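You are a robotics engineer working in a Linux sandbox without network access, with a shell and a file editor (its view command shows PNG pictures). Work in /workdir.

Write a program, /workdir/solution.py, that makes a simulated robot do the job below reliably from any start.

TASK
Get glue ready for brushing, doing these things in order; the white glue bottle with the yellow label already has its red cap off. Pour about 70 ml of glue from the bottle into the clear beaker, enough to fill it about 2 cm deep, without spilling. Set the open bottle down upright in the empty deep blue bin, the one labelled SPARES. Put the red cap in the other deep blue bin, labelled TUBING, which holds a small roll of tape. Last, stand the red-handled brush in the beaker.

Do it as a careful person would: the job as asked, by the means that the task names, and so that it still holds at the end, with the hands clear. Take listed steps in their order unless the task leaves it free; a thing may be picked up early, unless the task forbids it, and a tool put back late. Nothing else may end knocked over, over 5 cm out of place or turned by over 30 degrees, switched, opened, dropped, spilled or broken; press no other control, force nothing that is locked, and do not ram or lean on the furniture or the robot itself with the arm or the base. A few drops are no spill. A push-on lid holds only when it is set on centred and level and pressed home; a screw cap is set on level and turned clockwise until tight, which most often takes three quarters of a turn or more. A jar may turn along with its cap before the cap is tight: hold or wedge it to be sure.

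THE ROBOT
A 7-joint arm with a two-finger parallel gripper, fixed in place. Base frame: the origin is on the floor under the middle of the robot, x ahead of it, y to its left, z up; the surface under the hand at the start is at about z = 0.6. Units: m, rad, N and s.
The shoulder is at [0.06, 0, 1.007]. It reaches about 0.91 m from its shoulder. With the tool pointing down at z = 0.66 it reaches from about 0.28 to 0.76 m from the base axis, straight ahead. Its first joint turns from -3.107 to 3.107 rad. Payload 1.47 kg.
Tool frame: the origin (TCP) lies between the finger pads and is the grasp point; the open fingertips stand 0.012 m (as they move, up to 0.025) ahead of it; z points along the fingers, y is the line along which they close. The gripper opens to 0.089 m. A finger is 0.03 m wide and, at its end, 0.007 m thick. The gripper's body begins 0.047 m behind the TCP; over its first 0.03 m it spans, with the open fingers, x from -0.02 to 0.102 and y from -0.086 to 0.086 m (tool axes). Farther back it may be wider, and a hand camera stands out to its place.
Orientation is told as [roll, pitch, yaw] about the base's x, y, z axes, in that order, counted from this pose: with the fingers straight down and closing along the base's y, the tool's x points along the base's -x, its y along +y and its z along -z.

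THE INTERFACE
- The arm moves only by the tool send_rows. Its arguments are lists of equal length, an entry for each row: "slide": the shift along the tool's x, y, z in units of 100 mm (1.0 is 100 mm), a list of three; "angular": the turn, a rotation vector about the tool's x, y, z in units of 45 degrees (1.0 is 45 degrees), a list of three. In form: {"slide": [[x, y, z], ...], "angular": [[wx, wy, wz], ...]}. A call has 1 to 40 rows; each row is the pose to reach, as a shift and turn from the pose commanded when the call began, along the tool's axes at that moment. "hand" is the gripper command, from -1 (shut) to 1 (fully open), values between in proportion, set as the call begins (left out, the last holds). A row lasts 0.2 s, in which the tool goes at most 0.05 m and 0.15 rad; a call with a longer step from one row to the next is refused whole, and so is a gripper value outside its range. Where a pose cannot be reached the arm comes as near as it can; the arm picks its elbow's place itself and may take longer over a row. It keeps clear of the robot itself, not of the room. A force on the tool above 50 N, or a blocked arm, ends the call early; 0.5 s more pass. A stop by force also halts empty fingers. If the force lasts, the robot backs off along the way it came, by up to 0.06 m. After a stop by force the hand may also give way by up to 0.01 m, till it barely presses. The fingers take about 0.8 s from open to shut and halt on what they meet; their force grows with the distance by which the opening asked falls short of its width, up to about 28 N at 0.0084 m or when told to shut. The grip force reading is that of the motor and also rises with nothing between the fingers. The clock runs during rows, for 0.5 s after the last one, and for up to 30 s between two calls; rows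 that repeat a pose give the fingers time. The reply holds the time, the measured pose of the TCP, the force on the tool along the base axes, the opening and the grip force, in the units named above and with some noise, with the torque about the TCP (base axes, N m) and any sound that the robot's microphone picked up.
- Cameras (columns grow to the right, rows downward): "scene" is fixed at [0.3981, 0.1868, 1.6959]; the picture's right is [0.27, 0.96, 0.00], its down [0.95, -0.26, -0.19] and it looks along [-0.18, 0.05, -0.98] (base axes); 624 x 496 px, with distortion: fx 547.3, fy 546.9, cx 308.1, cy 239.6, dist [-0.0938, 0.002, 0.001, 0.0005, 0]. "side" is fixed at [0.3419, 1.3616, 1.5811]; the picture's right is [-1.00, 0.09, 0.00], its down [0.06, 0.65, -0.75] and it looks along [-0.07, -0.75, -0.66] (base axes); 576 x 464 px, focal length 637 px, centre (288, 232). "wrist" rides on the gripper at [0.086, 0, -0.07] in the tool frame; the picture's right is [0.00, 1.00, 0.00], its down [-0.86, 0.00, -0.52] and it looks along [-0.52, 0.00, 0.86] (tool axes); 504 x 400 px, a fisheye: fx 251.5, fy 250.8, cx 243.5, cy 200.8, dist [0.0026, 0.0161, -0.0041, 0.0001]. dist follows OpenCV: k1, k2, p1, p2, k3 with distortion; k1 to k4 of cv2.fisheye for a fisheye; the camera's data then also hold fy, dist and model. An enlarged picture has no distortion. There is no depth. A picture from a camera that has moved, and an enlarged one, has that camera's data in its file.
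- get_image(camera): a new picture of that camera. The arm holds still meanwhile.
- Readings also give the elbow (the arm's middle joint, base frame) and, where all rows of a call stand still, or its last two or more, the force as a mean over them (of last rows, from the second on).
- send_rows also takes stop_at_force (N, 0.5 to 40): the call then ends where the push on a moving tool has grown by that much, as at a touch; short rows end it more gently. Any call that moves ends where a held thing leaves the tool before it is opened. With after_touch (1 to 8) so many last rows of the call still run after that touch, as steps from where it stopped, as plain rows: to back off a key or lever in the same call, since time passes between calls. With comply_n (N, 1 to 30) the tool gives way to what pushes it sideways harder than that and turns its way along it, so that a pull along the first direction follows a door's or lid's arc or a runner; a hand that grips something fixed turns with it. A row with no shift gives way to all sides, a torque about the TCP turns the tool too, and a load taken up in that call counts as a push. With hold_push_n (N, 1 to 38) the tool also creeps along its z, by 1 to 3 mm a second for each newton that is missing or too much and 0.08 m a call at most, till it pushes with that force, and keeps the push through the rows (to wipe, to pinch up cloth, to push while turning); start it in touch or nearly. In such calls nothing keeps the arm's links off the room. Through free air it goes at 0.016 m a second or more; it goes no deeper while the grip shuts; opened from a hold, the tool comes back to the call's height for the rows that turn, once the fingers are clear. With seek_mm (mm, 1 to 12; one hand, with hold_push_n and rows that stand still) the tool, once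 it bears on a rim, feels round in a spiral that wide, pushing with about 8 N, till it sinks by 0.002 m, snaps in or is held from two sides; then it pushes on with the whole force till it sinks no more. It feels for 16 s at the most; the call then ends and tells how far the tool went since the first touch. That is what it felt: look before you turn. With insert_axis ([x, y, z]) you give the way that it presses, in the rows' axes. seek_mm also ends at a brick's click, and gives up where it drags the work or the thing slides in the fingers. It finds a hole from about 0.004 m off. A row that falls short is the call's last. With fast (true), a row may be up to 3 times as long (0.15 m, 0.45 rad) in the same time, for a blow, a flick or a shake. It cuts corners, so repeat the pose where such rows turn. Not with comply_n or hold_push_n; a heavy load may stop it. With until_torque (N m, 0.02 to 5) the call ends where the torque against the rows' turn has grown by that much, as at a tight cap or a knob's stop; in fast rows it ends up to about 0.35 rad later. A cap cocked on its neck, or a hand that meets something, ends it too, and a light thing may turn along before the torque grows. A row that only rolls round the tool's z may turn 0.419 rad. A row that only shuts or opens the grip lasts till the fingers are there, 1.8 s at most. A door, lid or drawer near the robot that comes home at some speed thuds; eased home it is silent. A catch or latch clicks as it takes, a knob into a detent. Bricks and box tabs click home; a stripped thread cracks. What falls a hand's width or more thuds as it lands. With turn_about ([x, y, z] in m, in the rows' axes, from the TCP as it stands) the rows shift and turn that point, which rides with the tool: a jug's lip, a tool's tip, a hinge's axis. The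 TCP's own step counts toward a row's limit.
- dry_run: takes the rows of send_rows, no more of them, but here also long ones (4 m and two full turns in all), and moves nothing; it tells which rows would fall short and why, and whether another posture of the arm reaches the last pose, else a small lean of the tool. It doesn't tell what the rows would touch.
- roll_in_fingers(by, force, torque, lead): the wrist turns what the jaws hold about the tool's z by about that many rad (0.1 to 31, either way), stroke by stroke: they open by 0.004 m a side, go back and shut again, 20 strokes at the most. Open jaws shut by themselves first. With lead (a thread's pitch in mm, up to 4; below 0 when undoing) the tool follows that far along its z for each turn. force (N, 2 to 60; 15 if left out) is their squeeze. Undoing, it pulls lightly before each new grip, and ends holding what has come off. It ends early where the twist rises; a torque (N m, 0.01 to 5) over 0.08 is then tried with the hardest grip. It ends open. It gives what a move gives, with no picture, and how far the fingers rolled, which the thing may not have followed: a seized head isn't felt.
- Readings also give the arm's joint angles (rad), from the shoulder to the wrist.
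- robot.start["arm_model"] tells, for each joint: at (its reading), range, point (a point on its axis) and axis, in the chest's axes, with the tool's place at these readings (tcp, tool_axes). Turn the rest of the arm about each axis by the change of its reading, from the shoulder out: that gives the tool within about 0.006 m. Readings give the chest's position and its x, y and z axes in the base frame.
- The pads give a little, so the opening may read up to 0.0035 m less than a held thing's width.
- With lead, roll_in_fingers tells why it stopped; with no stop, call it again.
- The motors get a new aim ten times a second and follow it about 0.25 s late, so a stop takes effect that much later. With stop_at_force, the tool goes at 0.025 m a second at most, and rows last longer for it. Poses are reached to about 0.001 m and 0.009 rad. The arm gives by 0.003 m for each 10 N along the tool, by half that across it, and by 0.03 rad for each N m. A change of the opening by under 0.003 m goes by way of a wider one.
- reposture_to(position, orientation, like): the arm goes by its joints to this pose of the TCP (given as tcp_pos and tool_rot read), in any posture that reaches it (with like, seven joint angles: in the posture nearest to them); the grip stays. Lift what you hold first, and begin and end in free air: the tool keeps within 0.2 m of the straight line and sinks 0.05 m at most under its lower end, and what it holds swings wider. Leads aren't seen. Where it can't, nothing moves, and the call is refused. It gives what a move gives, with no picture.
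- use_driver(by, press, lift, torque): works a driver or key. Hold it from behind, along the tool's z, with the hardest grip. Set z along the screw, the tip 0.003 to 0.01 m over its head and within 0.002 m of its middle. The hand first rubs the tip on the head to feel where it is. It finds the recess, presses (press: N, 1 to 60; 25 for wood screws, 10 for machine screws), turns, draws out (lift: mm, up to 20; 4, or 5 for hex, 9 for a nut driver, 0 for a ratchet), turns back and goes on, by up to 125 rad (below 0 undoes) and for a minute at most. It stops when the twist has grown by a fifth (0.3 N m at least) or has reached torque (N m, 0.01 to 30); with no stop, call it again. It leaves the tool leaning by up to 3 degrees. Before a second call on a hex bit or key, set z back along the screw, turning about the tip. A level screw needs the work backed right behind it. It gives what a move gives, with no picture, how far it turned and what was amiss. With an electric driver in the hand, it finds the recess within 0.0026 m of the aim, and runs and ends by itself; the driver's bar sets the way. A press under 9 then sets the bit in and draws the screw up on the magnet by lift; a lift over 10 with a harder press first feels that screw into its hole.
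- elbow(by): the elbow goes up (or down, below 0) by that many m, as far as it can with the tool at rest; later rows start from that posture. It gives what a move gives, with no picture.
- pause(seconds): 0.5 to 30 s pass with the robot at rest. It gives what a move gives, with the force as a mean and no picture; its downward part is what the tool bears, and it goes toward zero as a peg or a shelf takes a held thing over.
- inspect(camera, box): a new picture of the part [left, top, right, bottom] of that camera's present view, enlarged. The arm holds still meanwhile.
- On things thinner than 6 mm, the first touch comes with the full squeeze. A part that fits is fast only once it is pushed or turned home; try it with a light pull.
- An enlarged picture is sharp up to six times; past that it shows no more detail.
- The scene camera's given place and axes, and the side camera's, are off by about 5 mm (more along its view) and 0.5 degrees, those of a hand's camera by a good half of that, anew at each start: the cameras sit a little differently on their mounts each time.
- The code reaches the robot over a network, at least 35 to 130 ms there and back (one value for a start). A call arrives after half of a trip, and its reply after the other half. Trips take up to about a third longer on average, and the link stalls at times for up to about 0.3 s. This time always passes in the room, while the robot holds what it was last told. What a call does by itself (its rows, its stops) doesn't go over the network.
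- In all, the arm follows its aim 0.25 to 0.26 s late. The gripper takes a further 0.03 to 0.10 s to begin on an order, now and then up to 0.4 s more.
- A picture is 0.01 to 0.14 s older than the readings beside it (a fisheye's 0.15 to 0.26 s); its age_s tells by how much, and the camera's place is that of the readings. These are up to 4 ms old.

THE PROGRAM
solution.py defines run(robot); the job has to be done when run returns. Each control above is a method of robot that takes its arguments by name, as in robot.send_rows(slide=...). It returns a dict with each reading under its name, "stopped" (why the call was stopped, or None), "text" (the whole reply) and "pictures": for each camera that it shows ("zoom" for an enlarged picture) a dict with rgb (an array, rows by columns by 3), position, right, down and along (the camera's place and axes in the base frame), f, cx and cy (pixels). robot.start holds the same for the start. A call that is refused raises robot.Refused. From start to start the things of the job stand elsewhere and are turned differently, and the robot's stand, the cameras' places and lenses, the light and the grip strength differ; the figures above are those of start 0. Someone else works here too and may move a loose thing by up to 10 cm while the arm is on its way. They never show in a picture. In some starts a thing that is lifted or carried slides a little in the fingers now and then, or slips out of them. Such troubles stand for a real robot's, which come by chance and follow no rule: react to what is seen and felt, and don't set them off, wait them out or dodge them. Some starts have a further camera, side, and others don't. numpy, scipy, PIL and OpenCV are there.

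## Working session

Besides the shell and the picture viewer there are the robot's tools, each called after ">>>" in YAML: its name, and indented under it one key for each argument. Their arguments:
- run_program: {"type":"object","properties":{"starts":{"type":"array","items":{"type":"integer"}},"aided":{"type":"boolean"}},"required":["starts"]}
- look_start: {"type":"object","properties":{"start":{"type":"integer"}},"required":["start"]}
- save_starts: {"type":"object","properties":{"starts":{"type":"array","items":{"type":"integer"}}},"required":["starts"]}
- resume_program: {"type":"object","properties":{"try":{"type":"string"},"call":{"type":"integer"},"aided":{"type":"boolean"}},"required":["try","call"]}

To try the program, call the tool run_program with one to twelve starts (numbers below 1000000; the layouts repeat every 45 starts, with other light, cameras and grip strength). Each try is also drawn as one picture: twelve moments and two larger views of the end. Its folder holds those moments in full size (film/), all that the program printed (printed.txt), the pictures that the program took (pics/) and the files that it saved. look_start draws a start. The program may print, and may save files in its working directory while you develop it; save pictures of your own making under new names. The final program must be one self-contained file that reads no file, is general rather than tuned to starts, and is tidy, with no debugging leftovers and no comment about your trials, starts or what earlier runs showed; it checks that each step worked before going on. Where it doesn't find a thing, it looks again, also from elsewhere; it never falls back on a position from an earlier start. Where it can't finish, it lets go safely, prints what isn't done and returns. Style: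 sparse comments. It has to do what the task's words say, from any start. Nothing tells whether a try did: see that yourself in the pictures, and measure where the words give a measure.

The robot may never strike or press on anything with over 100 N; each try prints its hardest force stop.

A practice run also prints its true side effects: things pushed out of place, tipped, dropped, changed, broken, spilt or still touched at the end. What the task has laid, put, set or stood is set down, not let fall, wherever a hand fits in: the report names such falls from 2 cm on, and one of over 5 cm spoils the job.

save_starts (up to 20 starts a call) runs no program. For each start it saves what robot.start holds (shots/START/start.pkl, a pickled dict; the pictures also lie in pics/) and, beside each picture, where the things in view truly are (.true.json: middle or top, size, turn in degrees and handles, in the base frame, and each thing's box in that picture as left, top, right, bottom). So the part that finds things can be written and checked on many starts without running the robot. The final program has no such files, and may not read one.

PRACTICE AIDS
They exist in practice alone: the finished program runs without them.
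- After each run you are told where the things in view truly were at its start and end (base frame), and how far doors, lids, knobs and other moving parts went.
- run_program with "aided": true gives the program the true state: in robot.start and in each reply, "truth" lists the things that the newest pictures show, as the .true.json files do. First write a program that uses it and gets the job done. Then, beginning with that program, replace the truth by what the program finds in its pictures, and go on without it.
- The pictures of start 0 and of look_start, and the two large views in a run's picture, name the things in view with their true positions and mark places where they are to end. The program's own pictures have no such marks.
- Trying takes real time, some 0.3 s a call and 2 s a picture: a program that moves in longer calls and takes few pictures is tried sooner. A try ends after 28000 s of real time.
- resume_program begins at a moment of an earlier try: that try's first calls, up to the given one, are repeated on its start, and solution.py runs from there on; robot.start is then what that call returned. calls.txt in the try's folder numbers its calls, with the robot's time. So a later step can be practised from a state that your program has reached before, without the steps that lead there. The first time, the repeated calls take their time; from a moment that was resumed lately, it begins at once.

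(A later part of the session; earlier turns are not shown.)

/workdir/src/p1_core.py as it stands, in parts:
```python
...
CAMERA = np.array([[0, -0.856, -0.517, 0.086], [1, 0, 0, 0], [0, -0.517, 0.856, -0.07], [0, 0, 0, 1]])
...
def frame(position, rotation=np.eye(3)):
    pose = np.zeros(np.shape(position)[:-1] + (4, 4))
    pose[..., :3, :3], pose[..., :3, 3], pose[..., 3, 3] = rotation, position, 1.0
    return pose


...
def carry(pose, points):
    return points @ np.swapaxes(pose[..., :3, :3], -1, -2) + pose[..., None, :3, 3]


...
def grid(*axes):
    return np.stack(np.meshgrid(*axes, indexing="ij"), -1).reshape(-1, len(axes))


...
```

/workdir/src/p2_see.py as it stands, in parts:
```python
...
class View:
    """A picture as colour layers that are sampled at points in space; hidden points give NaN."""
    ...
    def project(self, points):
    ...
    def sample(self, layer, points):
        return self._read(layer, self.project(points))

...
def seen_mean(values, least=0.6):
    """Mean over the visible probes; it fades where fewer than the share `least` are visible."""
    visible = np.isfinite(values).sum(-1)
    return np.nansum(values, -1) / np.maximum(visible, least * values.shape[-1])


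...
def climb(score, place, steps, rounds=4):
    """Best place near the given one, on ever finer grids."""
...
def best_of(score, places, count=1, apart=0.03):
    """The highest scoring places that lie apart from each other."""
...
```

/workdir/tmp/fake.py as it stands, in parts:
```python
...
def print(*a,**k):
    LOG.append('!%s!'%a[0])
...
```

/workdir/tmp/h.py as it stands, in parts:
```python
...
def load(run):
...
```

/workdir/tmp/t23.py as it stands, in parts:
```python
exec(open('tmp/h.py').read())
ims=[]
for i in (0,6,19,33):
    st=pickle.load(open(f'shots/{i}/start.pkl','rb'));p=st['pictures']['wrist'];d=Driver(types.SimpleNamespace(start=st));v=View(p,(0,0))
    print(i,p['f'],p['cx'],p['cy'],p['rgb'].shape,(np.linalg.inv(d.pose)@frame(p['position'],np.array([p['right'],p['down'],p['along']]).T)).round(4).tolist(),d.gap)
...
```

View /workdir/tmp/m.png

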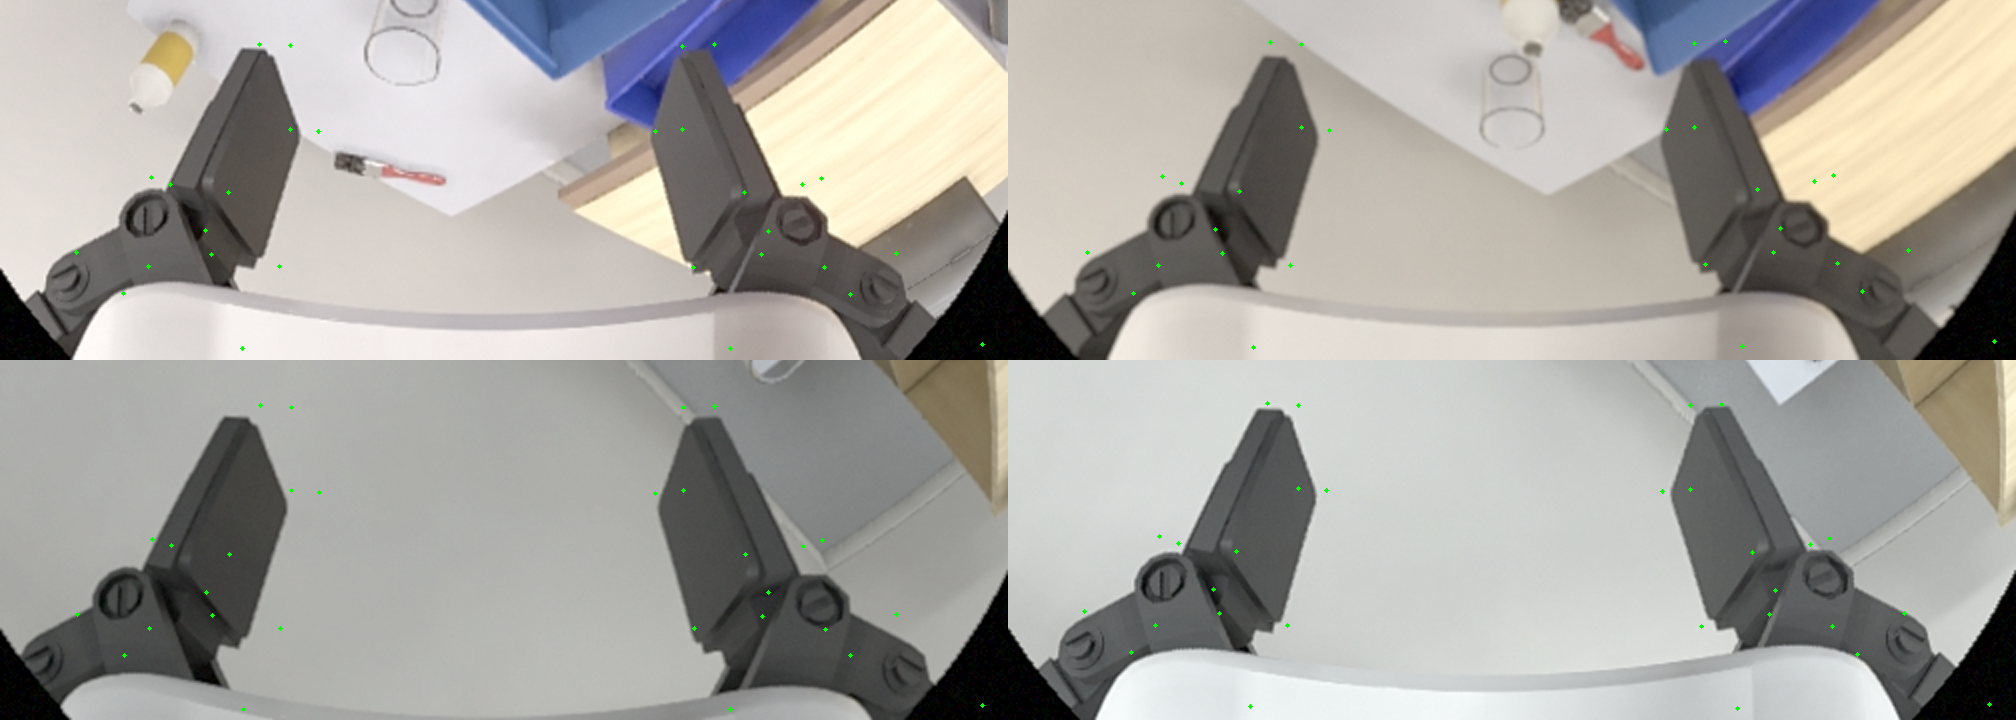

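```bash
cd /workdir; cat > tmp/t24.py <<'E'
exec(open('tmp/h.py').read())
from scipy.optimize import least_squares,minimize
np.set_printoptions(precision=4,suppress=True)
Vs=[]
for i in range(60):
    st=pickle.load(open(f'shots/{i}/start.pkl','rb'));p=st['pictures']['wrist'];v=View(p,(0,0));v.layers={'grey':v.layers['grey']};v.tool=frame(v.position,v.axes.T)@np.linalg.inv(CAMERA);Vs.append(v)
v=Vs[33]
px=(np.array([(1184,552),(1226,467),(1258,410),(1284,411),(1316,495),(1283,618)])-[1008,360]+[0,440]+.5)/2-.5
X=[.013,.013,.013,.015,-.015,-.015]
O=np.array([[x,*least_squares(lambda u:v.project(carry(v.tool,np.array([[x,*u]])))[0]-q,[-.04,0]).x] for x,q in zip(X,px)]);print(O)
def score(v,O,shifts,w=1.0):
    line=np.vstack([np.linspace(a,b,9)[1:-1] for a,b in pairwise(O)]);dirs=np.repeat(np.diff(O,axis=0),7,0)
    tot=0
    for s in (1,-1):
        m=np.array([1,s,1]);across=s*np.cross(dirs*m,line*m-CAMERA[:3,3]);across*=w*.0004/np.linalg.norm(across,axis=1,keepdims=True)
        a,b=(v.sample('grey',carry(v.tool,line*m+k*across-shifts[:,None])) for k in (1,-1))
        tot=tot+seen_mean(np.tanh((a-b)/1.0))
    return tot/2
g=np.arange(-.01,.0105,.001);G=grid(g,g,g)
def fit(v,O):
    s=best_of(lambda t:score(v,O,t,2.),G)[0];return climb(lambda t:score(v,O,t),s,(.0005,)*3,3)
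print(score(v,O,np.zeros((1,3))))
for it in range(3):
    F=[fit(v,O) for v in Vs];T=np.array([f[0] for f in F]);q=np.array([f[1] for f in F]);print('mean',T.mean(0),'sd',T.std(0),'q',np.percentile(q,[0,10,50]))
    m=T.mean(0)*[1,0,1];O=O-m;T=T-m
    for k in range(len(O)):
        def f(u):
            P=O.copy();P[k,1:]+=u/1000;return -np.mean([score(v,P,t[None])[0] for v,t in zip(Vs[::2],T[::2])])
        O[k,1:]+=minimize(f,[0,0],method='Nelder-Mead',options=dict(initial_simplex=[[0,0],[.4,0],[0,.4]],xatol=.05,maxfev=40)).x/1000
    print(O)
print((T*1000).round(1)[[0,3,6,19,26,33]],np.abs(T).max(0))
pickle.dump((O,T),open('tmp/seat.pkl','wb'))
E
time OMP_NUM_THREADS=1 python tmp/t24.py
```

```text
[[ 0.013  -0.056  -0.0294]
 [ 0.013  -0.0558 -0.0074]
 [ 0.013  -0.0553  0.0112]
 [ 0.015  -0.0472  0.0091]
 [-0.015  -0.0468  0.0097]
 [-0.015  -0.0458 -0.0266]]
[0.4534]
mean [ 0.0024  0.0008 -0.004 ] sd [0.0024 0.0017 0.0035] q [0.2737 0.4268 0.5313]
[[ 0.0106 -0.0566 -0.0291]
 [ 0.0106 -0.0561 -0.0088]
 [ 0.0106 -0.0549  0.0147]
 [ 0.0126 -0.0463  0.0128]
 [-0.0174 -0.0463  0.0129]
 [-0.0174 -0.046  -0.0267]]
mean [ 0.      0.0009 -0.0001] sd [0.0024 0.0017 0.0035] q [0.3186 0.481  0.6042]
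[[ 0.0105 -0.0565 -0.0281]
 [ 0.0105 -0.0563 -0.0134]
 [ 0.0105 -0.0549  0.0148]
 [ 0.0125 -0.0463  0.0127]
 [-0.0175 -0.0462  0.0129]
 [-0.0175 -0.046  -0.0261]]
mean [ 0.      0.0009 -0.    ] sd [0.0024 0.0017 0.0035] q [0.3324 0.497  0.6116]
[[ 0.0105 -0.0564 -0.0276]
 [ 0.0105 -0.0564 -0.0141]
 [ 0.0105 -0.0549  0.0149]
 [ 0.0125 -0.0463  0.0126]
 [-0.0175 -0.0461  0.0127]
 [-0.0175 -0.0461 -0.0258]]
[[-1.1  3.4  2.2]
 [-0.1 -0.1  4.2]
 [ 2.9  1.9  0.2]
 [-4.5  3.9  8.5]
 [ 1.5 -2.5  4.9]
 [-2.3  0.4  2.5]] [0.0069 0.0042 0.0085]
real	1m40.677s
user	1m21.047s
sys	0m24.021s
```

```bash
cd /workdir; ls; ls src exp tmp | head -150; cat build.sh; wc -l src/*
```

```text
build.sh
exp
pics
runs
shots
solution.py
src
start0
tmp
exp:
aided.py
base.py
brush_test.py
kin.py
resume.py
slip8.py
slip8b.py
spy.py

src:
p1_core.py
p2_see.py
p3_plan.py
p4_drive.py
p5_scene.py
p6_job.py

tmp:
bins0.pkl
bins1.pkl
c1.py
c2.py
calls.py
cam.py
d1.py
d2.py
d3.py
d4.py
e.py
ed.py
ev_cap_0.pkl
ev_cap_1.pkl
fake.py
h.py
lay.py
lib0.py
m.png
m1.png
m2.png
m3.png
m4.png
meas.py
mont.py
mp.py
near0.pkl
near1.pkl
o1.txt
o2.txt
o3.txt
p2_old.py
r.png
rect.py
rect2.py
replay.py
rt.py
seat.pkl
sheet.py
sheet2.py
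solution_aided.py
src_bak
t1.py
t10.py
t11.py
t12.py
t13.py
t14.py
t14r.py
t15.py
t15r.py
t16.py
t17.py
t17r.py
t18.py
t19.py
t2.py
t20.py
t21.py
t22.py
t23.py
t24.py
t3.py
t3r.py
t4.py
t5.py
t6.py
t7.py
t8.py
t9.py
t_see.py
tables0.pkl
tables30.pkl
tl.py
tl2.py
tl3.py
trays.pkl
cd /workdir; cat src/p1_core.py src/p2_see.py src/p3_plan.py src/p4_drive.py src/p5_scene.py src/p6_job.py $1 > solution.py
  284 src/p1_core.py
  443 src/p2_see.py
  234 src/p3_plan.py
   59 src/p4_drive.py
  201 src/p5_scene.py
  317 src/p6_job.py
 1538 total
```

```bash
cd /workdir; cat src/p1_core* src/p2*
```

```text
"""Pours glue into the beaker, puts bottle and cap in their bins and stands the brush in the glue."""
from collections import Counter, namedtuple
from contextlib import suppress
from functools import lru_cache, partial
from itertools import pairwise, product

import cv2
import numpy as np
from scipy.sparse.csgraph import dijkstra
from scipy.spatial.transform import Rotation

UP = np.array([0.0, 0.0, 1.0])
TABLE_Z = 0.6
TABLE_SIZE = (0.595, 0.62)
CLUTTER_Z = TABLE_Z + 0.135
HOVER_Z = CLUTTER_Z + 0.04

# Fixed furniture in the table's frame (origin at its near right corner): x0, x1, y0, y1, top.
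BENCH = (0.485, 1.5, 0.297, 1.5, 0.752)
RACK = (-0.6, 0.43, 0.665, 0.78, 0.93)
WALL = (-2.0, 2.0, -1.0, -0.205, 3.0)
# The robot's own stand, in the base frame.
STAND = (-0.137, 0.165, -0.125, 0.225, 0.742)
POLE = (-0.1, 0.18)

BOTTLE_R, BOTTLE_H, NECK_R = 0.026, 0.132, 0.011
BOTTLE_PROFILE = [(0.0, BOTTLE_R), (0.1, BOTTLE_R), (0.117, NECK_R), (BOTTLE_H, NECK_R)]
BEAKER_R, BEAKER_H = 0.0355, 0.095
CAP_R, CAP_H = 0.014, 0.016
BIN_L, BIN_W, BIN_H, BIN_FRONT_H, BIN_WALL = 0.235, 0.15, 0.125, 0.06, 0.004
BIN_FLOOR_Z = TABLE_Z + 0.004
BINS = ("spares", "tubing")
TAPE_R, TAPE_H = 0.031, 0.023
TRAY_L, TRAY_W, TRAY_H = 0.245, 0.11, 0.075

# The brush's x runs from its middle toward the bristles: x and half width.
BRUSH_OUTLINE = np.array([(-0.083, 0.002), (-0.078, 0.008), (-0.06, 0.0115), (-0.045, 0.0105),
                          (-0.03, 0.008), (-0.02, 0.0075), (-0.01, 0.012), (0.0, 0.0155),
                          (0.013, 0.018), (0.083, 0.0195)])
BRUSH_TIP, BRUSH_H = 0.083, 0.012

CAMERAS = ("scene", "wrist")
GRIP_RANGES = {"bottle": (0.045, 0.056), "cap": (0.011, 0.033), "brush": (0.011, 0.042)}
BOTTLE_RELEASE, CAP_RELEASE, BRUSH_RELEASE = 0.066, 0.036, 0.05
# Spots of the table's frame to look at, and from which side.
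VIEWPOINTS = [(0.25, 0.45, 0.6), (0.27, 0.42, 1.6), (0.33, 0.17, 0.0), (0.45, 0.17, 0.0), (0.2, 0.17, -1.2),
              (0.3, 0.2, 1.6), (0.17, 0.45, 0.0), (0.35, 0.45, 0.2)]
POUR_ML, NEWTON_PER_ML, ML_PER_DEGREE = 70.0, 0.0101, 8.0
FIRST_TILT, LAST_TILT = 91.5, 101.0
CARRY_TILT = np.radians(58)
ATTEMPTS = 12

OPEN_GAP = 0.0886
FINGERS_DOWN = np.diag([-1.0, 1.0, -1.0])
# The hand camera in the tool frame: its right, down and along, and its place.
CAMERA = np.array([[0, -0.856, -0.517, 0.086], [1, 0, 0, 0], [0, -0.517, 0.856, -0.07], [0, 0, 0, 1]])


class Failure(Exception):
    """A step that cannot be finished."""


class Setback(Failure):
    """Something went wrong that a fresh attempt may mend."""


class NoWay(Setback):
    """The arm cannot get there without coming too near something."""


def turn(axis, angle):
    return Rotation.from_rotvec(np.multiply.outer(angle, axis)).as_matrix()


def turn_z(angle):
    return turn(UP, angle)


def heading(angle):
    return np.stack([np.cos(angle), np.sin(angle), np.zeros_like(angle)], -1)


def wrap(angle):
    return (angle + np.pi) % (2 * np.pi) - np.pi


def rotation_vector(matrix):
    return Rotation.from_matrix(matrix).as_rotvec()


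def frame(position, rotation=np.eye(3)):
    pose = np.zeros(np.shape(position)[:-1] + (4, 4))
    pose[..., :3, :3], pose[..., :3, 3], pose[..., 3, 3] = rotation, position, 1.0
    return pose


def standing(place, z=TABLE_Z):
    return frame([place[0], place[1], z], turn_z(place[2]))


def all_round(place, z=TABLE_Z):
    yaws = np.radians(np.arange(0, 360, 10))
    return frame(np.tile([place[0], place[1], z], (len(yaws), 1)), turn_z(yaws))


def raised(pose, height):
    return frame(UP * height) @ pose


def carry(pose, points):
    return points @ np.swapaxes(pose[..., :3, :3], -1, -2) + pose[..., None, :3, 3]


def tool_axes(azimuth, lean, camera_ahead=False):
    """Fingers leaning from straight down toward the azimuth."""
    return turn_z(azimuth) @ turn([0, -1, 0], lean) @ FINGERS_DOWN @ turn_z(np.pi * camera_ahead)


def circle(radius, z, count):
    return radius * heading(np.arange(count) * 2 * np.pi / count) + UP * z


def grid(*axes):
    return np.stack(np.meshgrid(*axes, indexing="ij"), -1).reshape(-1, len(axes))


def segment(a, b, step):
    return np.linspace(a, b, int(np.ceil(np.linalg.norm(np.subtract(b, a)) / step)) + 1)


def spheres(points, radius):
    points = np.atleast_2d(points)
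    return np.column_stack([points, np.broadcast_to(radius, len(points))])


def fingertip_z(gap):
    return 0.012 + 0.055 * (np.cos(np.arcsin((gap / 2 - 0.0088) / 0.055)) - 0.7644)


@lru_cache(maxsize=None)
def hand_parts(gap):
    """Convex parts of the hand in the tool frame, each as two facing quadrilaterals."""
    def slab(profile, half_x, side):
        return np.array([[(s * half_x, side * y, z) for y, z in profile] for s in (-1, 1)])

    def block(profile, half_y):
        return np.array([[(x, s * half_y, z) for x, z in profile] for s in (-1, 1)])

    def section(half_x, half_y, z):
        return [(half_x, half_y, z), (-half_x, half_y, z), (-half_x, -half_y, z), (half_x, -half_y, z)]

    inner, tip = gap / 2, fingertip_z(gap)
    swing = 0.7008 - np.arcsin((inner - 0.0088) / 0.055)
    pivot = np.array([0.035, -0.0907])
    knuckle = pivot + turn_z(swing)[:2, :2] @ [0.0505, 0.0215]
    joint = (inner + 0.031, tip - 0.057)
    parts = []
    for side in (-1, 1):
        pad = [(inner, tip), (inner + 0.008, tip), (inner + 0.017, tip - 0.04), (inner, tip - 0.04)]
        link = [(inner + 0.017, tip - 0.037), joint, knuckle, (0.02, -0.075)]
        parts += [slab(pad, 0.015, side), slab(link, 0.009, side)]
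    parts.append(np.array([section(0.02, 0.05, -0.047), section(0.037, 0.046, -0.15)]))
    parts.append(block([(-0.058, -0.08), (-0.03, -0.08), (-0.03, -0.122), (-0.058, -0.122)], 0.015))
    parts.append(block([(0.07, -0.086), (0.094, -0.062), (0.107, -0.084), (0.082, -0.101)], 0.014))
    return parts


@lru_cache(maxsize=None)
def hand_spheres(gap):
    edges = []
    for near, far in hand_parts(gap):
        for k in range(4):
            for a, b in (near[k], near[k - 1]), (far[k], far[k - 1]), (near[k], far[k]):
                edges.append(segment(a, b, 0.013))
    edges = np.unique(np.vstack(edges).round(4), axis=0)
    return np.vstack([spheres(edges, 0.0),
                      spheres(grid([0.0], [-0.03, -0.01, 0.01, 0.03], [-0.067, -0.09]), 0.02),
                      spheres(grid([0.0], [0.0], np.arange(-0.255, -0.12, 0.025)), 0.04),
                      spheres(segment((0.035, 0, -0.125), (0.08, 0, -0.09), 0.01), 0.006),
                      spheres((0.0, 0.045, -0.165), 0.012), spheres((0.0, -0.045, -0.165), 0.012)])


def bottle_spheres():
    heights = np.array([0.0, 0.02, 0.04, 0.06, 0.08, 0.1, 0.117, BOTTLE_H])
    radii = np.interp(heights, *zip(*BOTTLE_PROFILE))
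    return spheres(np.vstack([circle(r, z, 12) for r, z in zip(radii, heights)]), 0.0)


def brush_half_width(x):
    return np.interp(x, *BRUSH_OUTLINE.T)


def brush_spheres():
    points = grid(np.linspace(-BRUSH_TIP, BRUSH_TIP, 18), [-1.0, 1.0], [0.001, BRUSH_H - 0.001])
    points[:, 1] *= brush_half_width(points[:, 0])
    return spheres(points, 0.0)


SHAPES = {"bottle": bottle_spheres(), "brush": brush_spheres(),
          "cap": spheres(np.vstack([circle(CAP_R, z, 8) for z in (0.0, CAP_H)]), 0.0)}


class Arm:
    """Kinematics for whole batches of postures."""

    def __init__(self, start):
        model = start["arm_model"]
        chest = frame(start["chest position"], np.transpose(start["chest axes"]))
        self.reference = np.array(model["at"])
        self.low, self.high = np.transpose(model["range"])
        self.points = carry(chest, np.array(model["point"]))
        axes = np.array(model["axis"]) @ chest[:3, :3].T
        self.axes = axes / np.linalg.norm(axes, axis=1, keepdims=True)
        self.cross = np.array([np.cross(np.eye(3), axis) for axis in self.axes])
        self.tool = chest @ frame(model["tcp"], Rotation.from_matrix(np.transpose(model["tool_axes"])).as_matrix())
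        self.shoulder = self.points[0]

    def forward(self, q):
        """Tool poses, joint positions and joint axes."""
        change = np.atleast_2d(q) - self.reference
        count = len(change)
        sine, versine = np.sin(change)[..., None, None], 1 - np.cos(change)[..., None, None]
        link = np.tile(np.eye(4), (count, 1, 1))
        points, axes = np.zeros((2, count, 7, 3))
        for j, cross in enumerate(self.cross):
            rotation = link[:, :3, :3]
            points[:, j] = rotation @ self.points[j] + link[:, :3, 3]
            axes[:, j] = rotation @ self.axes[j]
            link[:, :3, :3] = rotation @ (np.eye(3) + sine[:, j] * cross + versine[:, j] * (cross @ cross))
            link[:, :3, 3] = points[:, j] - link[:, :3, :3] @ self.points[j]
        return link @ self.tool, points, axes

    def solve(self, poses, q, steps):
        """Least joint motion from q to the poses, as the controller goes; also the error left."""
        q = np.array(q, ndmin=2)
        for _ in range(steps):
            tool, points, axes = self.forward(q)
            twist = rotation_vector(poses[..., :3, :3] @ np.swapaxes(tool[:, :3, :3], 1, 2))
            error = np.hstack([poses[..., :3, 3] - tool[:, :3, 3], 0.3 * twist])
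            columns = np.concatenate([np.cross(axes, tool[:, None, :3, 3] - points), 0.3 * axes], 2)
            gram = np.swapaxes(columns, 1, 2) @ columns + 2e-5 * np.eye(6)
            step = (columns @ np.linalg.solve(gram, error[..., None]))[..., 0]
            q += step / np.maximum(1.0, np.abs(step).max(1, keepdims=True) / 0.4)
        return q, np.linalg.norm(error, axis=1)

    def postures(self, poses):
        """Elbow-up postures for each pose, with the index of the pose that each one reaches."""
        options = grid(np.arange(len(poses)), [-0.7, 0.0, 0.7], [-1.0, 1.0])
        index, swivel, flip = options[:, 0].astype(int), options[:, 1], options[:, 2]
        poses = poses[index]
        wrist = poses[:, :3, 3] - 0.247 * poses[:, :3, 2] - self.shoulder
        reach = np.clip(np.linalg.norm(wrist, axis=1) - 0.04, 0.25, 0.62)
        bend = 2 * np.arccos(reach / 0.65)
        q = np.zeros((len(poses), 7))
        q[:, 0] = np.arctan2(wrist[:, 1], wrist[:, 0]) - 0.7 * swivel
        q[:, 1] = np.arccos(wrist[:, 2] / np.linalg.norm(wrist, axis=1)) - 0.55 * bend - 0.18
        q[:, 2], q[:, 3] = swivel, bend + 0.4
        tool, _, axes = self.forward(q)
        forearm = np.stack([np.cross(axes[:, 5], axes[:, 4]), axes[:, 5], axes[:, 4]], -1)
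        needed = np.swapaxes(forearm, 1, 2) @ poses[:, :3, :3] @ np.swapaxes(tool[:, :3, :3], 1, 2) @ forearm
        q[:, 4] = np.arctan2(flip * needed[:, 1, 2], flip * needed[:, 0, 2])
        q[:, 5] = flip * np.arccos(np.clip(needed[:, 2, 2], -1, 1))
        q[:, 6] = np.arctan2(flip * needed[:, 2, 1], -flip * needed[:, 2, 0])
        q, error = self.solve(poses, q, 14)
        q = wrap(q)
        good = (error < 5e-4) & (self.slack(q) > 0)
        return q[good], index[good]

    def slack(self, q):
        """Angle left to joint ends, to a stretched elbow and to the arm folding onto itself."""
        low = np.maximum(self.low + 0.08, [-3.0, -0.9, -1.7, 0.6, -3.0, -1.5, -3.0])
        high = np.minimum(self.high - 0.08, [3.0, 1.9, 1.7, 2.85, 3.0, 2.2, 3.0])
        return np.minimum(q - low, high - q).min(-1)

    def links(self, q):
        """Spheres round the upper arm (the first three), the forearm and the wrist."""
        _, points, axes = self.forward(q)
        shoulder, elbow, wrist = points[:, 1], points[:, 3], points[:, 5]
        centres = [(shoulder + elbow) / 2, elbow - 0.04 * axes[:, 3], elbow + 0.04 * axes[:, 3]]
        centres += [wrist - back * axes[:, 4] for back in (0.28, 0.21, 0.14, 0.07)]
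        centres += [wrist + side * axes[:, 5] for side in (-0.04, 0.0, 0.04)]
        radii = [0.085, 0.075, 0.075, 0.065, 0.07, 0.075, 0.07, 0.052, 0.055, 0.052]
        return np.stack(centres, 1), np.array(radii)


def ramp(value, zero, one):
    return np.clip((value - zero) / (one - zero), 0, 1)


def colour_cast(picture):
    red, green, blue = np.log(picture["rgb"].reshape(-1, 3) + 8.0).T
    neutral = (np.abs(red - green) < 0.25) & (np.abs(blue - green) < 0.25) & (green > 4.2)
    return np.median((red - green)[neutral]), np.median((blue - green)[neutral])


def edge_directions(image):
    """Cosine and sine of twice the direction of the edges, fading where they are no stronger than the grain."""
    dx, dy = (cv2.Sobel(image, cv2.CV_32F, *order) / 8 for order in ((1, 0), (0, 1)))
    xx, yy, xy = (cv2.GaussianBlur((a * b).mean(2), (0, 0), 0.8) for a, b in ((dx, dx), (dy, dy), (dx, dy)))
    total = xx + yy + 4 * np.percentile(xx + yy, 35) + 1.5e-4
    return (yy - xx) / total, -2 * xy / total


class View:
    """A picture as colour layers that are sampled at points in space; hidden points give NaN."""

    def __init__(self, picture, cast):
        self.position = np.asarray(picture["position"])
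        self.axes = np.array([picture[key] for key in ("right", "down", "along")])
        self.focal = np.array([picture["f"], picture.get("fy", picture["f"])])
        self.centre = np.array([picture["cx"], picture["cy"]])
        self.dist = picture.get("dist")
        self.fisheye = picture.get("model") == "fisheye"
        log = np.log(cv2.GaussianBlur(picture["rgb"].astype(np.float32), (0, 0), 0.6) + 8)
        grey = log.mean(2)
        warm = log[..., 0] - log[..., 1] - cast[0]
        cool = log[..., 2] - log[..., 1] - cast[1]
        blue = ramp(-warm, 0.03, 0.1) * ramp(cool, 0.12, 0.24) * ramp(cool + 1.2 * warm, 0.36, 0.26)
        reddish = ramp(cool - 0.15 * warm, 0.12, 0.04) * ramp(cool + 0.3 * np.minimum(warm, 0.8), -0.14, -0.05)
        layers = {"grey": grey, "blue": blue,
                  "rim": grey - 0.5 * (1 - blue) * np.maximum(grey - 3.8, 0) * 2,
                  "red": ramp(warm, 0.25, 0.6) * reddish, "pink": ramp(warm, 0.07, 0.25) * reddish,
                  "violet": ramp(cool, 0.3, 0.45) * ramp(cool + 1.2 * warm, 0.35, 0.5) * ramp(warm, 0.4, 0.3),
                  "yellow": ramp(-cool, 0.25, 0.5) * ramp(warm, 0.4, 0.3),
                  "white": ramp(np.abs(warm), 0.25, 0.15) * ramp(cool, 0.24, 0.14) * ramp(cool, -0.35, -0.25),
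                  "wood": ramp(-cool, 0.06, 0.14) * ramp(warm, 0.35, 0.25)}
        layers["edge_cos"], layers["edge_sin"] = edge_directions(log)
        self.layers = {name: layer.astype(np.float32) for name, layer in layers.items()}
        self.size = np.array(grey.shape[::-1])
        if self.fisheye:
            rows, columns = np.indices(grey.shape)
            self._blank(np.hypot(columns - self.centre[0], rows - self.centre[1]) > 1.05 * self.focal[0])

    def _blank(self, mask):
        for layer in self.layers.values():
            layer[mask] = np.nan

    def hide(self, solids):
        """Blanks what lies behind convex solids, each given by its corner points."""
        mask = np.zeros(self.size[::-1], np.uint8)
        for corners in solids:
            ahead = corners[(corners - self.position) @ self.axes[2] > 0.005]
< truncated lines 343-434 >
...0.03):
    """The highest scoring places that lie apart from each other."""
    scores = np.concatenate([score(part) for part in np.array_split(places, len(places) // 4000 + 1)])
    found = []
    while len(found) < count and np.isfinite(scores).any():
        found.append(places[np.nanargmax(scores)])
        scores[np.linalg.norm(places[:, :2] - found[-1][:2], axis=1) < apart] = np.nan
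    return found


def coloured(view, layer, places, z):
    return places[view.sample(layer, at(places, UP[None] * z))[:, 0] > 0.4]


def turned(places, step):
    yaws = np.radians(np.arange(0, 360, step))
    return np.column_stack([np.repeat(places[:, :2], len(yaws), 0), np.tile(yaws, len(places))])


def sideways(view, points):
    """Two axes square to the line of sight to each point."""
    sight = points - view.position
    sight /= np.linalg.norm(sight, axis=-1, keepdims=True)
    first = np.cross(view.axes[1], sight)
    first /= np.linalg.norm(first, axis=-1, keepdims=True)
    return np.stack([first, np.cross(sight, first)], -2)


def find_cap(view, area):
    def around(places, layer, probes):
        middles = at(places, UP[None] * CAP_H / 2)
        return view.sample(layer, middles + probes[:, :2] @ sideways(view, middles[:, 0]))

    def score(places):
        blur = view.pixel_size(at(places, np.zeros((1, 3))).mean((0, 1)))
        inside = around(places, "red", np.vstack([circle(0.003, 0, 4), circle(0.007, 0, 12)]))
        outside = around(places, "pink", np.vstack([circle(radius + 1.5 * blur, 0, 32) for radius in (0.019, 0.026)]))
        return seen_mean(inside, 1.0) - 6 * seen_mean(outside)

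    place, quality = find(score, coloured(view, "red", area(0.003), CAP_H / 2), (0.002, 0.002, 0))
    disc = grid(*[np.arange(-0.028, 0.0285, 0.001)] * 2, [CAP_H / 2])
    disc = disc[np.hypot(disc[:, 0], disc[:, 1]) < 0.028]
    for _ in range(2 if quality > 0.3 else 0):
        weight = np.nan_to_num(view.sample("red", at(place[None], disc))[0])
        place[:2] += weight @ disc[:, :2] / max(weight.sum(), 1)
    return place, quality


def brush_score(view, places):
    def sides(xs, margin=0.0, z=0.0):
        return [np.column_stack([xs, side * (brush_half_width(xs) + margin), z + 0 * xs]) for side in (-1, 1)]

    def solid(layer, *probes):
        return np.fmin(*(view.sample(layer, at(places, np.vstack(probes) + z * UP)) for z in (0.003, 0.009)))

    def across(x, half_width=0.012):
        return grid([x], np.linspace(-half_width, half_width, 4), [0.011])

    handle = np.linspace(-0.076, 0.01, 16)
    inside = np.hstack([solid("pink", *sides(handle, -0.003), grid([-0.08, *handle], [0.0], [0.0])),
                        view.sample("pink", at(places, across(0.0105, 0.01)))])
    outside = np.hstack([solid("red", *sides(handle, 0.004), grid([-0.086], [-0.004, 0, 0.004], [0.0])),
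                         view.sample("red", at(places, across(0.0165)))])
    bristles, beside = (view.sample("grey", at(places, grid([0.048, 0.062, 0.076], [-y, y], [0.008])))
                        for y in (0.01, 0.032))
    outline, ferrule = (np.hstack([view.follows(at(places, line)) for line in lines])
                        for lines in (sides(np.linspace(-0.078, 0.08, 20), z=0.006), map(across, (0.013, 0.04))))
    return (0.8 * seen_mean(inside, 0.7) - seen_mean(outside) + 0.2 * seen_mean(outline) + 0.1 * seen_mean(ferrule)
            + 0.2 * seen_mean(2 * ramp(beside - bristles, 0.1, 0.5) - 1))


def find_brush(view, area):
    places = turned(area(0.005), 6)
    places = places[view.sample("pink", at(places, grid([-0.065, -0.04, 0.0], [0.0], [0.008]))).sum(-1) > 1.5]
    return find(partial(brush_score, view), places, (0.002, 0.002, 0.04))


def flanks(view, places, radius, low, high, count):
    """How well the edges follow the two sides of upright cylinders, and how far the view shows them at all."""
    sides = [np.linspace((0.1 * radius, side * radius, low), (0.1 * radius, side * radius, high), count + 1)
             for side in (-1, 1)]
    slant = (np.linalg.norm(view.position[:2] - places[:, :2], axis=1) - radius) / np.abs(view.position[2] - TABLE_Z)
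    return seen_mean(np.hstack([view.follows(at(places, side)) for side in sides])), ramp(slant, 0.1, 0.3)


def find_bottle(view, area):
    band = np.vstack([arc(BOTTLE_R, z, 4, 0.9) for z in (0.03, 0.045, 0.06, 0.076)])
    shoulder, hole = circle(0.019, 0.108, 12), circle(0.005, BOTTLE_H, 6)

    def score(places):
        places = view.facing(places)
        sides, slant = flanks(view, places, BOTTLE_R, 0.02, 0.095, 5)
        mouth = seen_mean(view.follows(at(places, arc(NECK_R - 0.001, BOTTLE_H, 16))))
        top = seen_mean(view.follows(at(places, arc(BOTTLE_R, 0.1, 20))))
        label = seen_mean(view.sample("yellow", at(places, band)), 0.5)
        white = seen_mean(view.sample("white", at(places, np.vstack([shoulder, hole]))))
        outer, inner = (seen_mean(view.sample("grey", at(places, probes)), 0.01) for probes in (shoulder, hole))
        shape = 0.4 * mouth + 0.6 * (1 - slant) * top + slant * (0.2 * sides + 0.4 * label)
        return white * shape * ramp(outer - inner, -0.2, 0.15)

    return find(score, coloured(view, "white", area(0.0025), 0.108), (0.001, 0.001, 0), 4)


def find_beaker(view, area):
    spots = area(0.003)
    least = np.clip(0.8 * view.share(at(spots, circle(BEAKER_R, BEAKER_H, 16))).max(initial=0), 0.12, 0.5)

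    def rim(places, count=14):
        return seen_mean(view.follows(at(places, arc(BEAKER_R - 0.0005, BEAKER_H - 0.001, count))), least)

    def darkness(places):
        ring = at(places, circle(BEAKER_R - 0.001, BEAKER_H - 0.001, 48))
        across = np.cross(np.roll(ring, 1, 1) - np.roll(ring, -1, 1), ring - view.position)
        across *= max(0.003, 1.7 * view.pixel_size(ring.mean((0, 1)))) / np.linalg.norm(across, axis=-1, keepdims=True)
        peak, step = line_contrast(view, "grey", ring, across)
        return seen_mean(np.tanh(np.maximum(-peak - 0.7 * step, 0) / 0.1), least)

    def score(places):
        return 0.5 * rim(places, 48) + 0.5 * darkness(places)

    return find(score, spots, (0.001, 0.001, 0), 12, rim if least > 0.3 else None)


def bin_outline(margin, step):
    """Points round a bin (its low front toward +x) at the height of the walls' tops, and the way across them."""
    x, y = BIN_L / 2 + margin, BIN_W / 2 + margin
    walls = [((-x + 0.008, y, BIN_H), (x - 0.003, y, BIN_H), (0, 1, 0)),
             ((-x + 0.008, -y, BIN_H), (x - 0.003, -y, BIN_H), (0, 1, 0)),
             ((-x, 0.008 - y, BIN_H), (-x, y - 0.008, BIN_H), (1, 0, 0)),
             ((x, 0.015 - y, BIN_FRONT_H), (x, y - 0.015, BIN_FRONT_H), (1, 0, 0))]
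    lines = [segment(a, b, step) for a, b, _ in walls]
    return np.vstack(lines), np.vstack([np.tile(wall[2], (len(line), 1)) for wall, line in zip(walls, lines)])


BIN_INSIDE, BIN_OUTSIDE = bin_outline(-0.008, 0.035)[0], bin_outline(0.009, 0.035)[0]
BIN_TOPS, BIN_ACROSS = bin_outline(-0.0015, 0.01)
BIN_FOOT = np.vstack([segment(a, b, 0.02) for a, b in pairwise([(1, 1, 1), (-1, 1, 1), (-1, -1, 1), (1, -1, 1), (1, 1, 1)]
                                                               * np.array([BIN_L / 2 - 0.002, BIN_W / 2 - 0.002, 0.003]))])


def bin_bulk(view, places, least=0.85):
    def solid(outline):
        foot = outline * [1, 1, 0] + 0.004 * UP
        return np.fmin(view.sample("blue", at(places, outline)), view.sample("blue", at(places, foot)))

    return seen_mean(solid(BIN_INSIDE), least) - 0.5 * seen_mean(solid(BIN_OUTSIDE))


def bin_edges(view, places, least=0.85):
    points = at(places, BIN_TOPS)
    spread = max(0.003, 1.6 * view.pixel_size(points.mean((0, 1))))
    across = spread * (at(places, BIN_ACROSS) - at(places, np.zeros((1, 3))))
    peak, step = line_contrast(view, "rim", points, across)
    return seen_mean(np.tanh(np.maximum(peak - 0.5 * step, 0) / 0.12) * view.sample("blue", points), least)


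def bin_score(view, places, least=0.85):
    return np.minimum(2 * bin_edges(view, places, least), 1.3 * bin_bulk(view, places, least))


def find_bins(view, area, count=3):
    def fit(places):
        return bin_edges(view, places) + 0.5 * bin_bulk(view, places) + 0.5 * seen_mean(view.follows(at(places, BIN_FOOT)))

    bulk = partial(bin_bulk, view)
    places = coloured(view, "blue", coloured(view, "blue", area(0.01), 0.004), 0.07)
    steps = np.arange(-0.012, 0.0125, 0.002)
    offsets = grid(steps, steps, np.radians(np.add.outer([0, 180], np.arange(-6, 6.5, 1.5)).ravel()))
    found = []
    for rough in best_of(bulk, turned(places, 6), count, 0.1) if len(places) else []:
        place = find(fit, climb(bulk, rough, (0.005, 0.005, 0.05), 2)[0] + offsets, (0.001, 0.001, 0.012))[0]
        found.append((place, float(bin_score(view, place[None])[0])))
    return sorted(found, key=second, reverse=True)


def find_bin(view, area):
    return max(find_bins(view, area, 1), key=second, default=(None, 0.0))


def find_tape(view, bin_place):
    """The roll's cardboard core, a pale ring on the blue floor of a bin."""
    def score(places):
        core, inside, outside = (view.sample("blue", at(places, circle(radius, TAPE_H, 24)))
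                                 for radius in (0.018, 0.011, 0.026))
        return seen_mean(np.fmax(inside, outside) - core, 0.5)

    floor = grid(np.arange(-0.085, 0.086, 0.002), np.arange(-0.042, 0.043, 0.002), [0.0])
    places = at(bin_place[None], floor)[0] * [1, 1, 0]
    return climb(score, best_of(score, places)[0], (0.001, 0.001, 0), 1)


def find_named_bin(view, area, name):
    """The bin that holds the tape is the one for tubing."""
    return next(((place, score) for place, score in find_bins(view, area)
                 if (find_tape(view, place)[1] > 0.7) == (name == "tubing")), (None, 0.0))


def find_tray(view, area):
    probes = grid(np.linspace(-0.48, 0.48, 21) * TRAY_L, np.linspace(-0.46, 0.46, 11) * TRAY_W, [0.8 * TRAY_H])

    def score(places):
        return 6 * seen_mean(view.sample("violet", at(places, probes)), 1.0)

    places = coloured(view, "violet", area(0.015), 0.8 * TRAY_H)
    if not len(places):
        return None, 0.0
    return climb(score, best_of(score, turned(places, 15))[0], (0.015, 0.015, 0.1))


def find_table(views, shoulder, bins):
    """The near right corner and heading of the table, from its edges and those of the bench over it."""
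    length, width = TABLE_SIZE
    x, y, top = BENCH[0], BENCH[2], BENCH[4] - TABLE_Z
    sides = [((0, 0.01, 0), (0, width, 0), (1, 0, 0)), ((0.01, 0, 0), (length, 0, 0), (0, 1, 0)),
             ((length, 0.01, 0), (length, y - 0.04, 0), (-1, 0, 0)),
             ((x, y, top), (x, y + 0.3, top), (1, 0, 0)), ((x, y, top), (x + 0.2, y, top), (0, 1, 0))]
    lines = [segment(a, b, 0.04) for a, b, _ in sides]
    edge = np.vstack(lines)
    across = np.vstack([np.tile(side[2], (len(line), 1)) for side, line in zip(sides, lines)])
    bench = grid([x + 0.05, x + 0.15], [y + 0.03, y + 0.12, y + 0.25], [top])

    def score(places, spread):
        total = 0.0
        for view in views:
            inside, outside = (view.sample("grey", at(places, edge + side * spread * across)) for side in (1, -1))
            total = total + seen_mean(np.tanh(np.abs(inside - outside) / 0.2), 0.8)
            total = total + 0.3 * seen_mean(view.sample("wood", at(places, bench)))
        return total / len(views)

    middle = np.mean([place[:2] for place in bins], 0)
    bearing = np.arctan2(*(middle - shoulder[:2])[::-1])
    places = grid(np.arange(-0.3, -0.06, 0.01), np.arange(-0.58, -0.3, 0.01), bearing - np.radians(np.arange(5, 70, 2)))
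    places[:, :2] = middle + (turn_z(places[:, 2])[:, :2, :2] @ places[:, :2, None])[..., 0]
    starts = best_of(lambda part: score(part, 0.012), places, 6, 0.02)
    return max((climb(lambda part: score(part, 0.005), start, (0.005, 0.005, 0.015), 3) for start in starts),
               key=second)


def slid(grasp, slides):
    """A held thing in the tool frame after a shift along the tool's axes and a turn between the pads."""
    slides = np.atleast_2d(slides)
    return frame(slides[:, :3], turn([0, 1, 0], slides[:, 3])) @ np.linalg.inv(grasp)


def held_bottle_score(view, poses):
    mouth = [arc(radius, BOTTLE_H, 28) for radius in (NECK_R, NECK_R - 0.002)]
    body = [arc(BOTTLE_R, z, 6, 0.6) for z in (0.002, 0.083, 0.1)]
    label, plain = (view.sample("yellow", carry(poses, np.vstack([arc(BOTTLE_R, z, 4, 0.3) for z in heights])))
                    for heights in ((0.03, 0.06, 0.08), (0.088, 0.1)))
    edges = [seen_mean(view.follows(carry(poses, curve))) for curve in mouth + body]
    return np.dot([0.4, 0.3, 0.1, 0.1, 0.1], edges) + 0.2 * (seen_mean(label) - seen_mean(plain))


def held_brush_score(view, poses):
    def strip(layer, xs, half_width=0.012, z=0.011):
        return seen_mean(view.sample(layer, carry(poses, grid(xs, np.linspace(-1, 1, 7) * half_width, [z]))), 0.01)

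    end = strip("pink", [-0.081, -0.078], 0.003, 0.003) - strip("pink", [-0.086, -0.089], 0.003, 0.003)
    neck = strip("pink", [0.01, 0.005, -0.002]) - strip("pink", [0.016, 0.021, 0.028])
    root = strip("grey", [0.037, 0.032, 0.026]) - strip("grey", [0.043, 0.05, 0.06])
    return 0.3 * end + 0.5 * neck + 0.4 * np.tanh(root)


def find_slide(view, tool, name, grasp, last=None):
    """How the held bottle or brush has slid since the last look.

    The first look, before lifting, gives the shift that is only due to the camera's seat."""
    look = held_bottle_score if name == "bottle" else held_brush_score
    steps = np.array([0.001, 0.001, 0.002, 0.04 if name == "bottle" else 0.02])
    if last is None:
        last, counts, margin = np.zeros(4), (9, 7, 4, 0) if name == "bottle" else (8, 7, 0, 0), 0.0
    else:
        counts, margin = (12, 0, 6, 6) if name == "bottle" else (8, 0, 0, 20), 0.06

    def score(slides):
        return look(view, tool @ slid(grasp, slides)) - np.linalg.norm((slides - last) * [8, 8, 8, 0.3], axis=1)

    slides = last + steps * grid(*[np.arange(-count, count + 1) for count in counts])
    slide, quality = find(score, slides, steps / 2 * np.sign(counts))
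    return slide if quality > score(last[None])[0] + margin else last


def leaning(beaker, lean, foot):
    """The brush with its bristles on the beaker's bottom, so far off the middle, in every direction."""
    axes = turn([0, 1, 0], np.pi / 2 + lean)
    return all_round(beaker) @ frame([foot, 0, 0.005] - axes @ [BRUSH_TIP, 0, BRUSH_H / 2], axes)


def shows_handle(view, beaker):
    """Whether the red handle rises out of the beaker."""
    poses = np.concatenate([leaning(beaker, lean, foot) for lean, foot in grid([0.25, 0.35, 0.42, 0.49], [-0.02, -0.012])])
    handle, beyond = (view.sample("pink", carry(poses, grid(xs, [0.0], [BRUSH_H / 2])))
                      for xs in (np.linspace(-0.078, 0.005, 12), [-0.1, -0.11]))
    return (seen_mean(handle, 0.8) - seen_mean(beyond)).max() > 0.75
```

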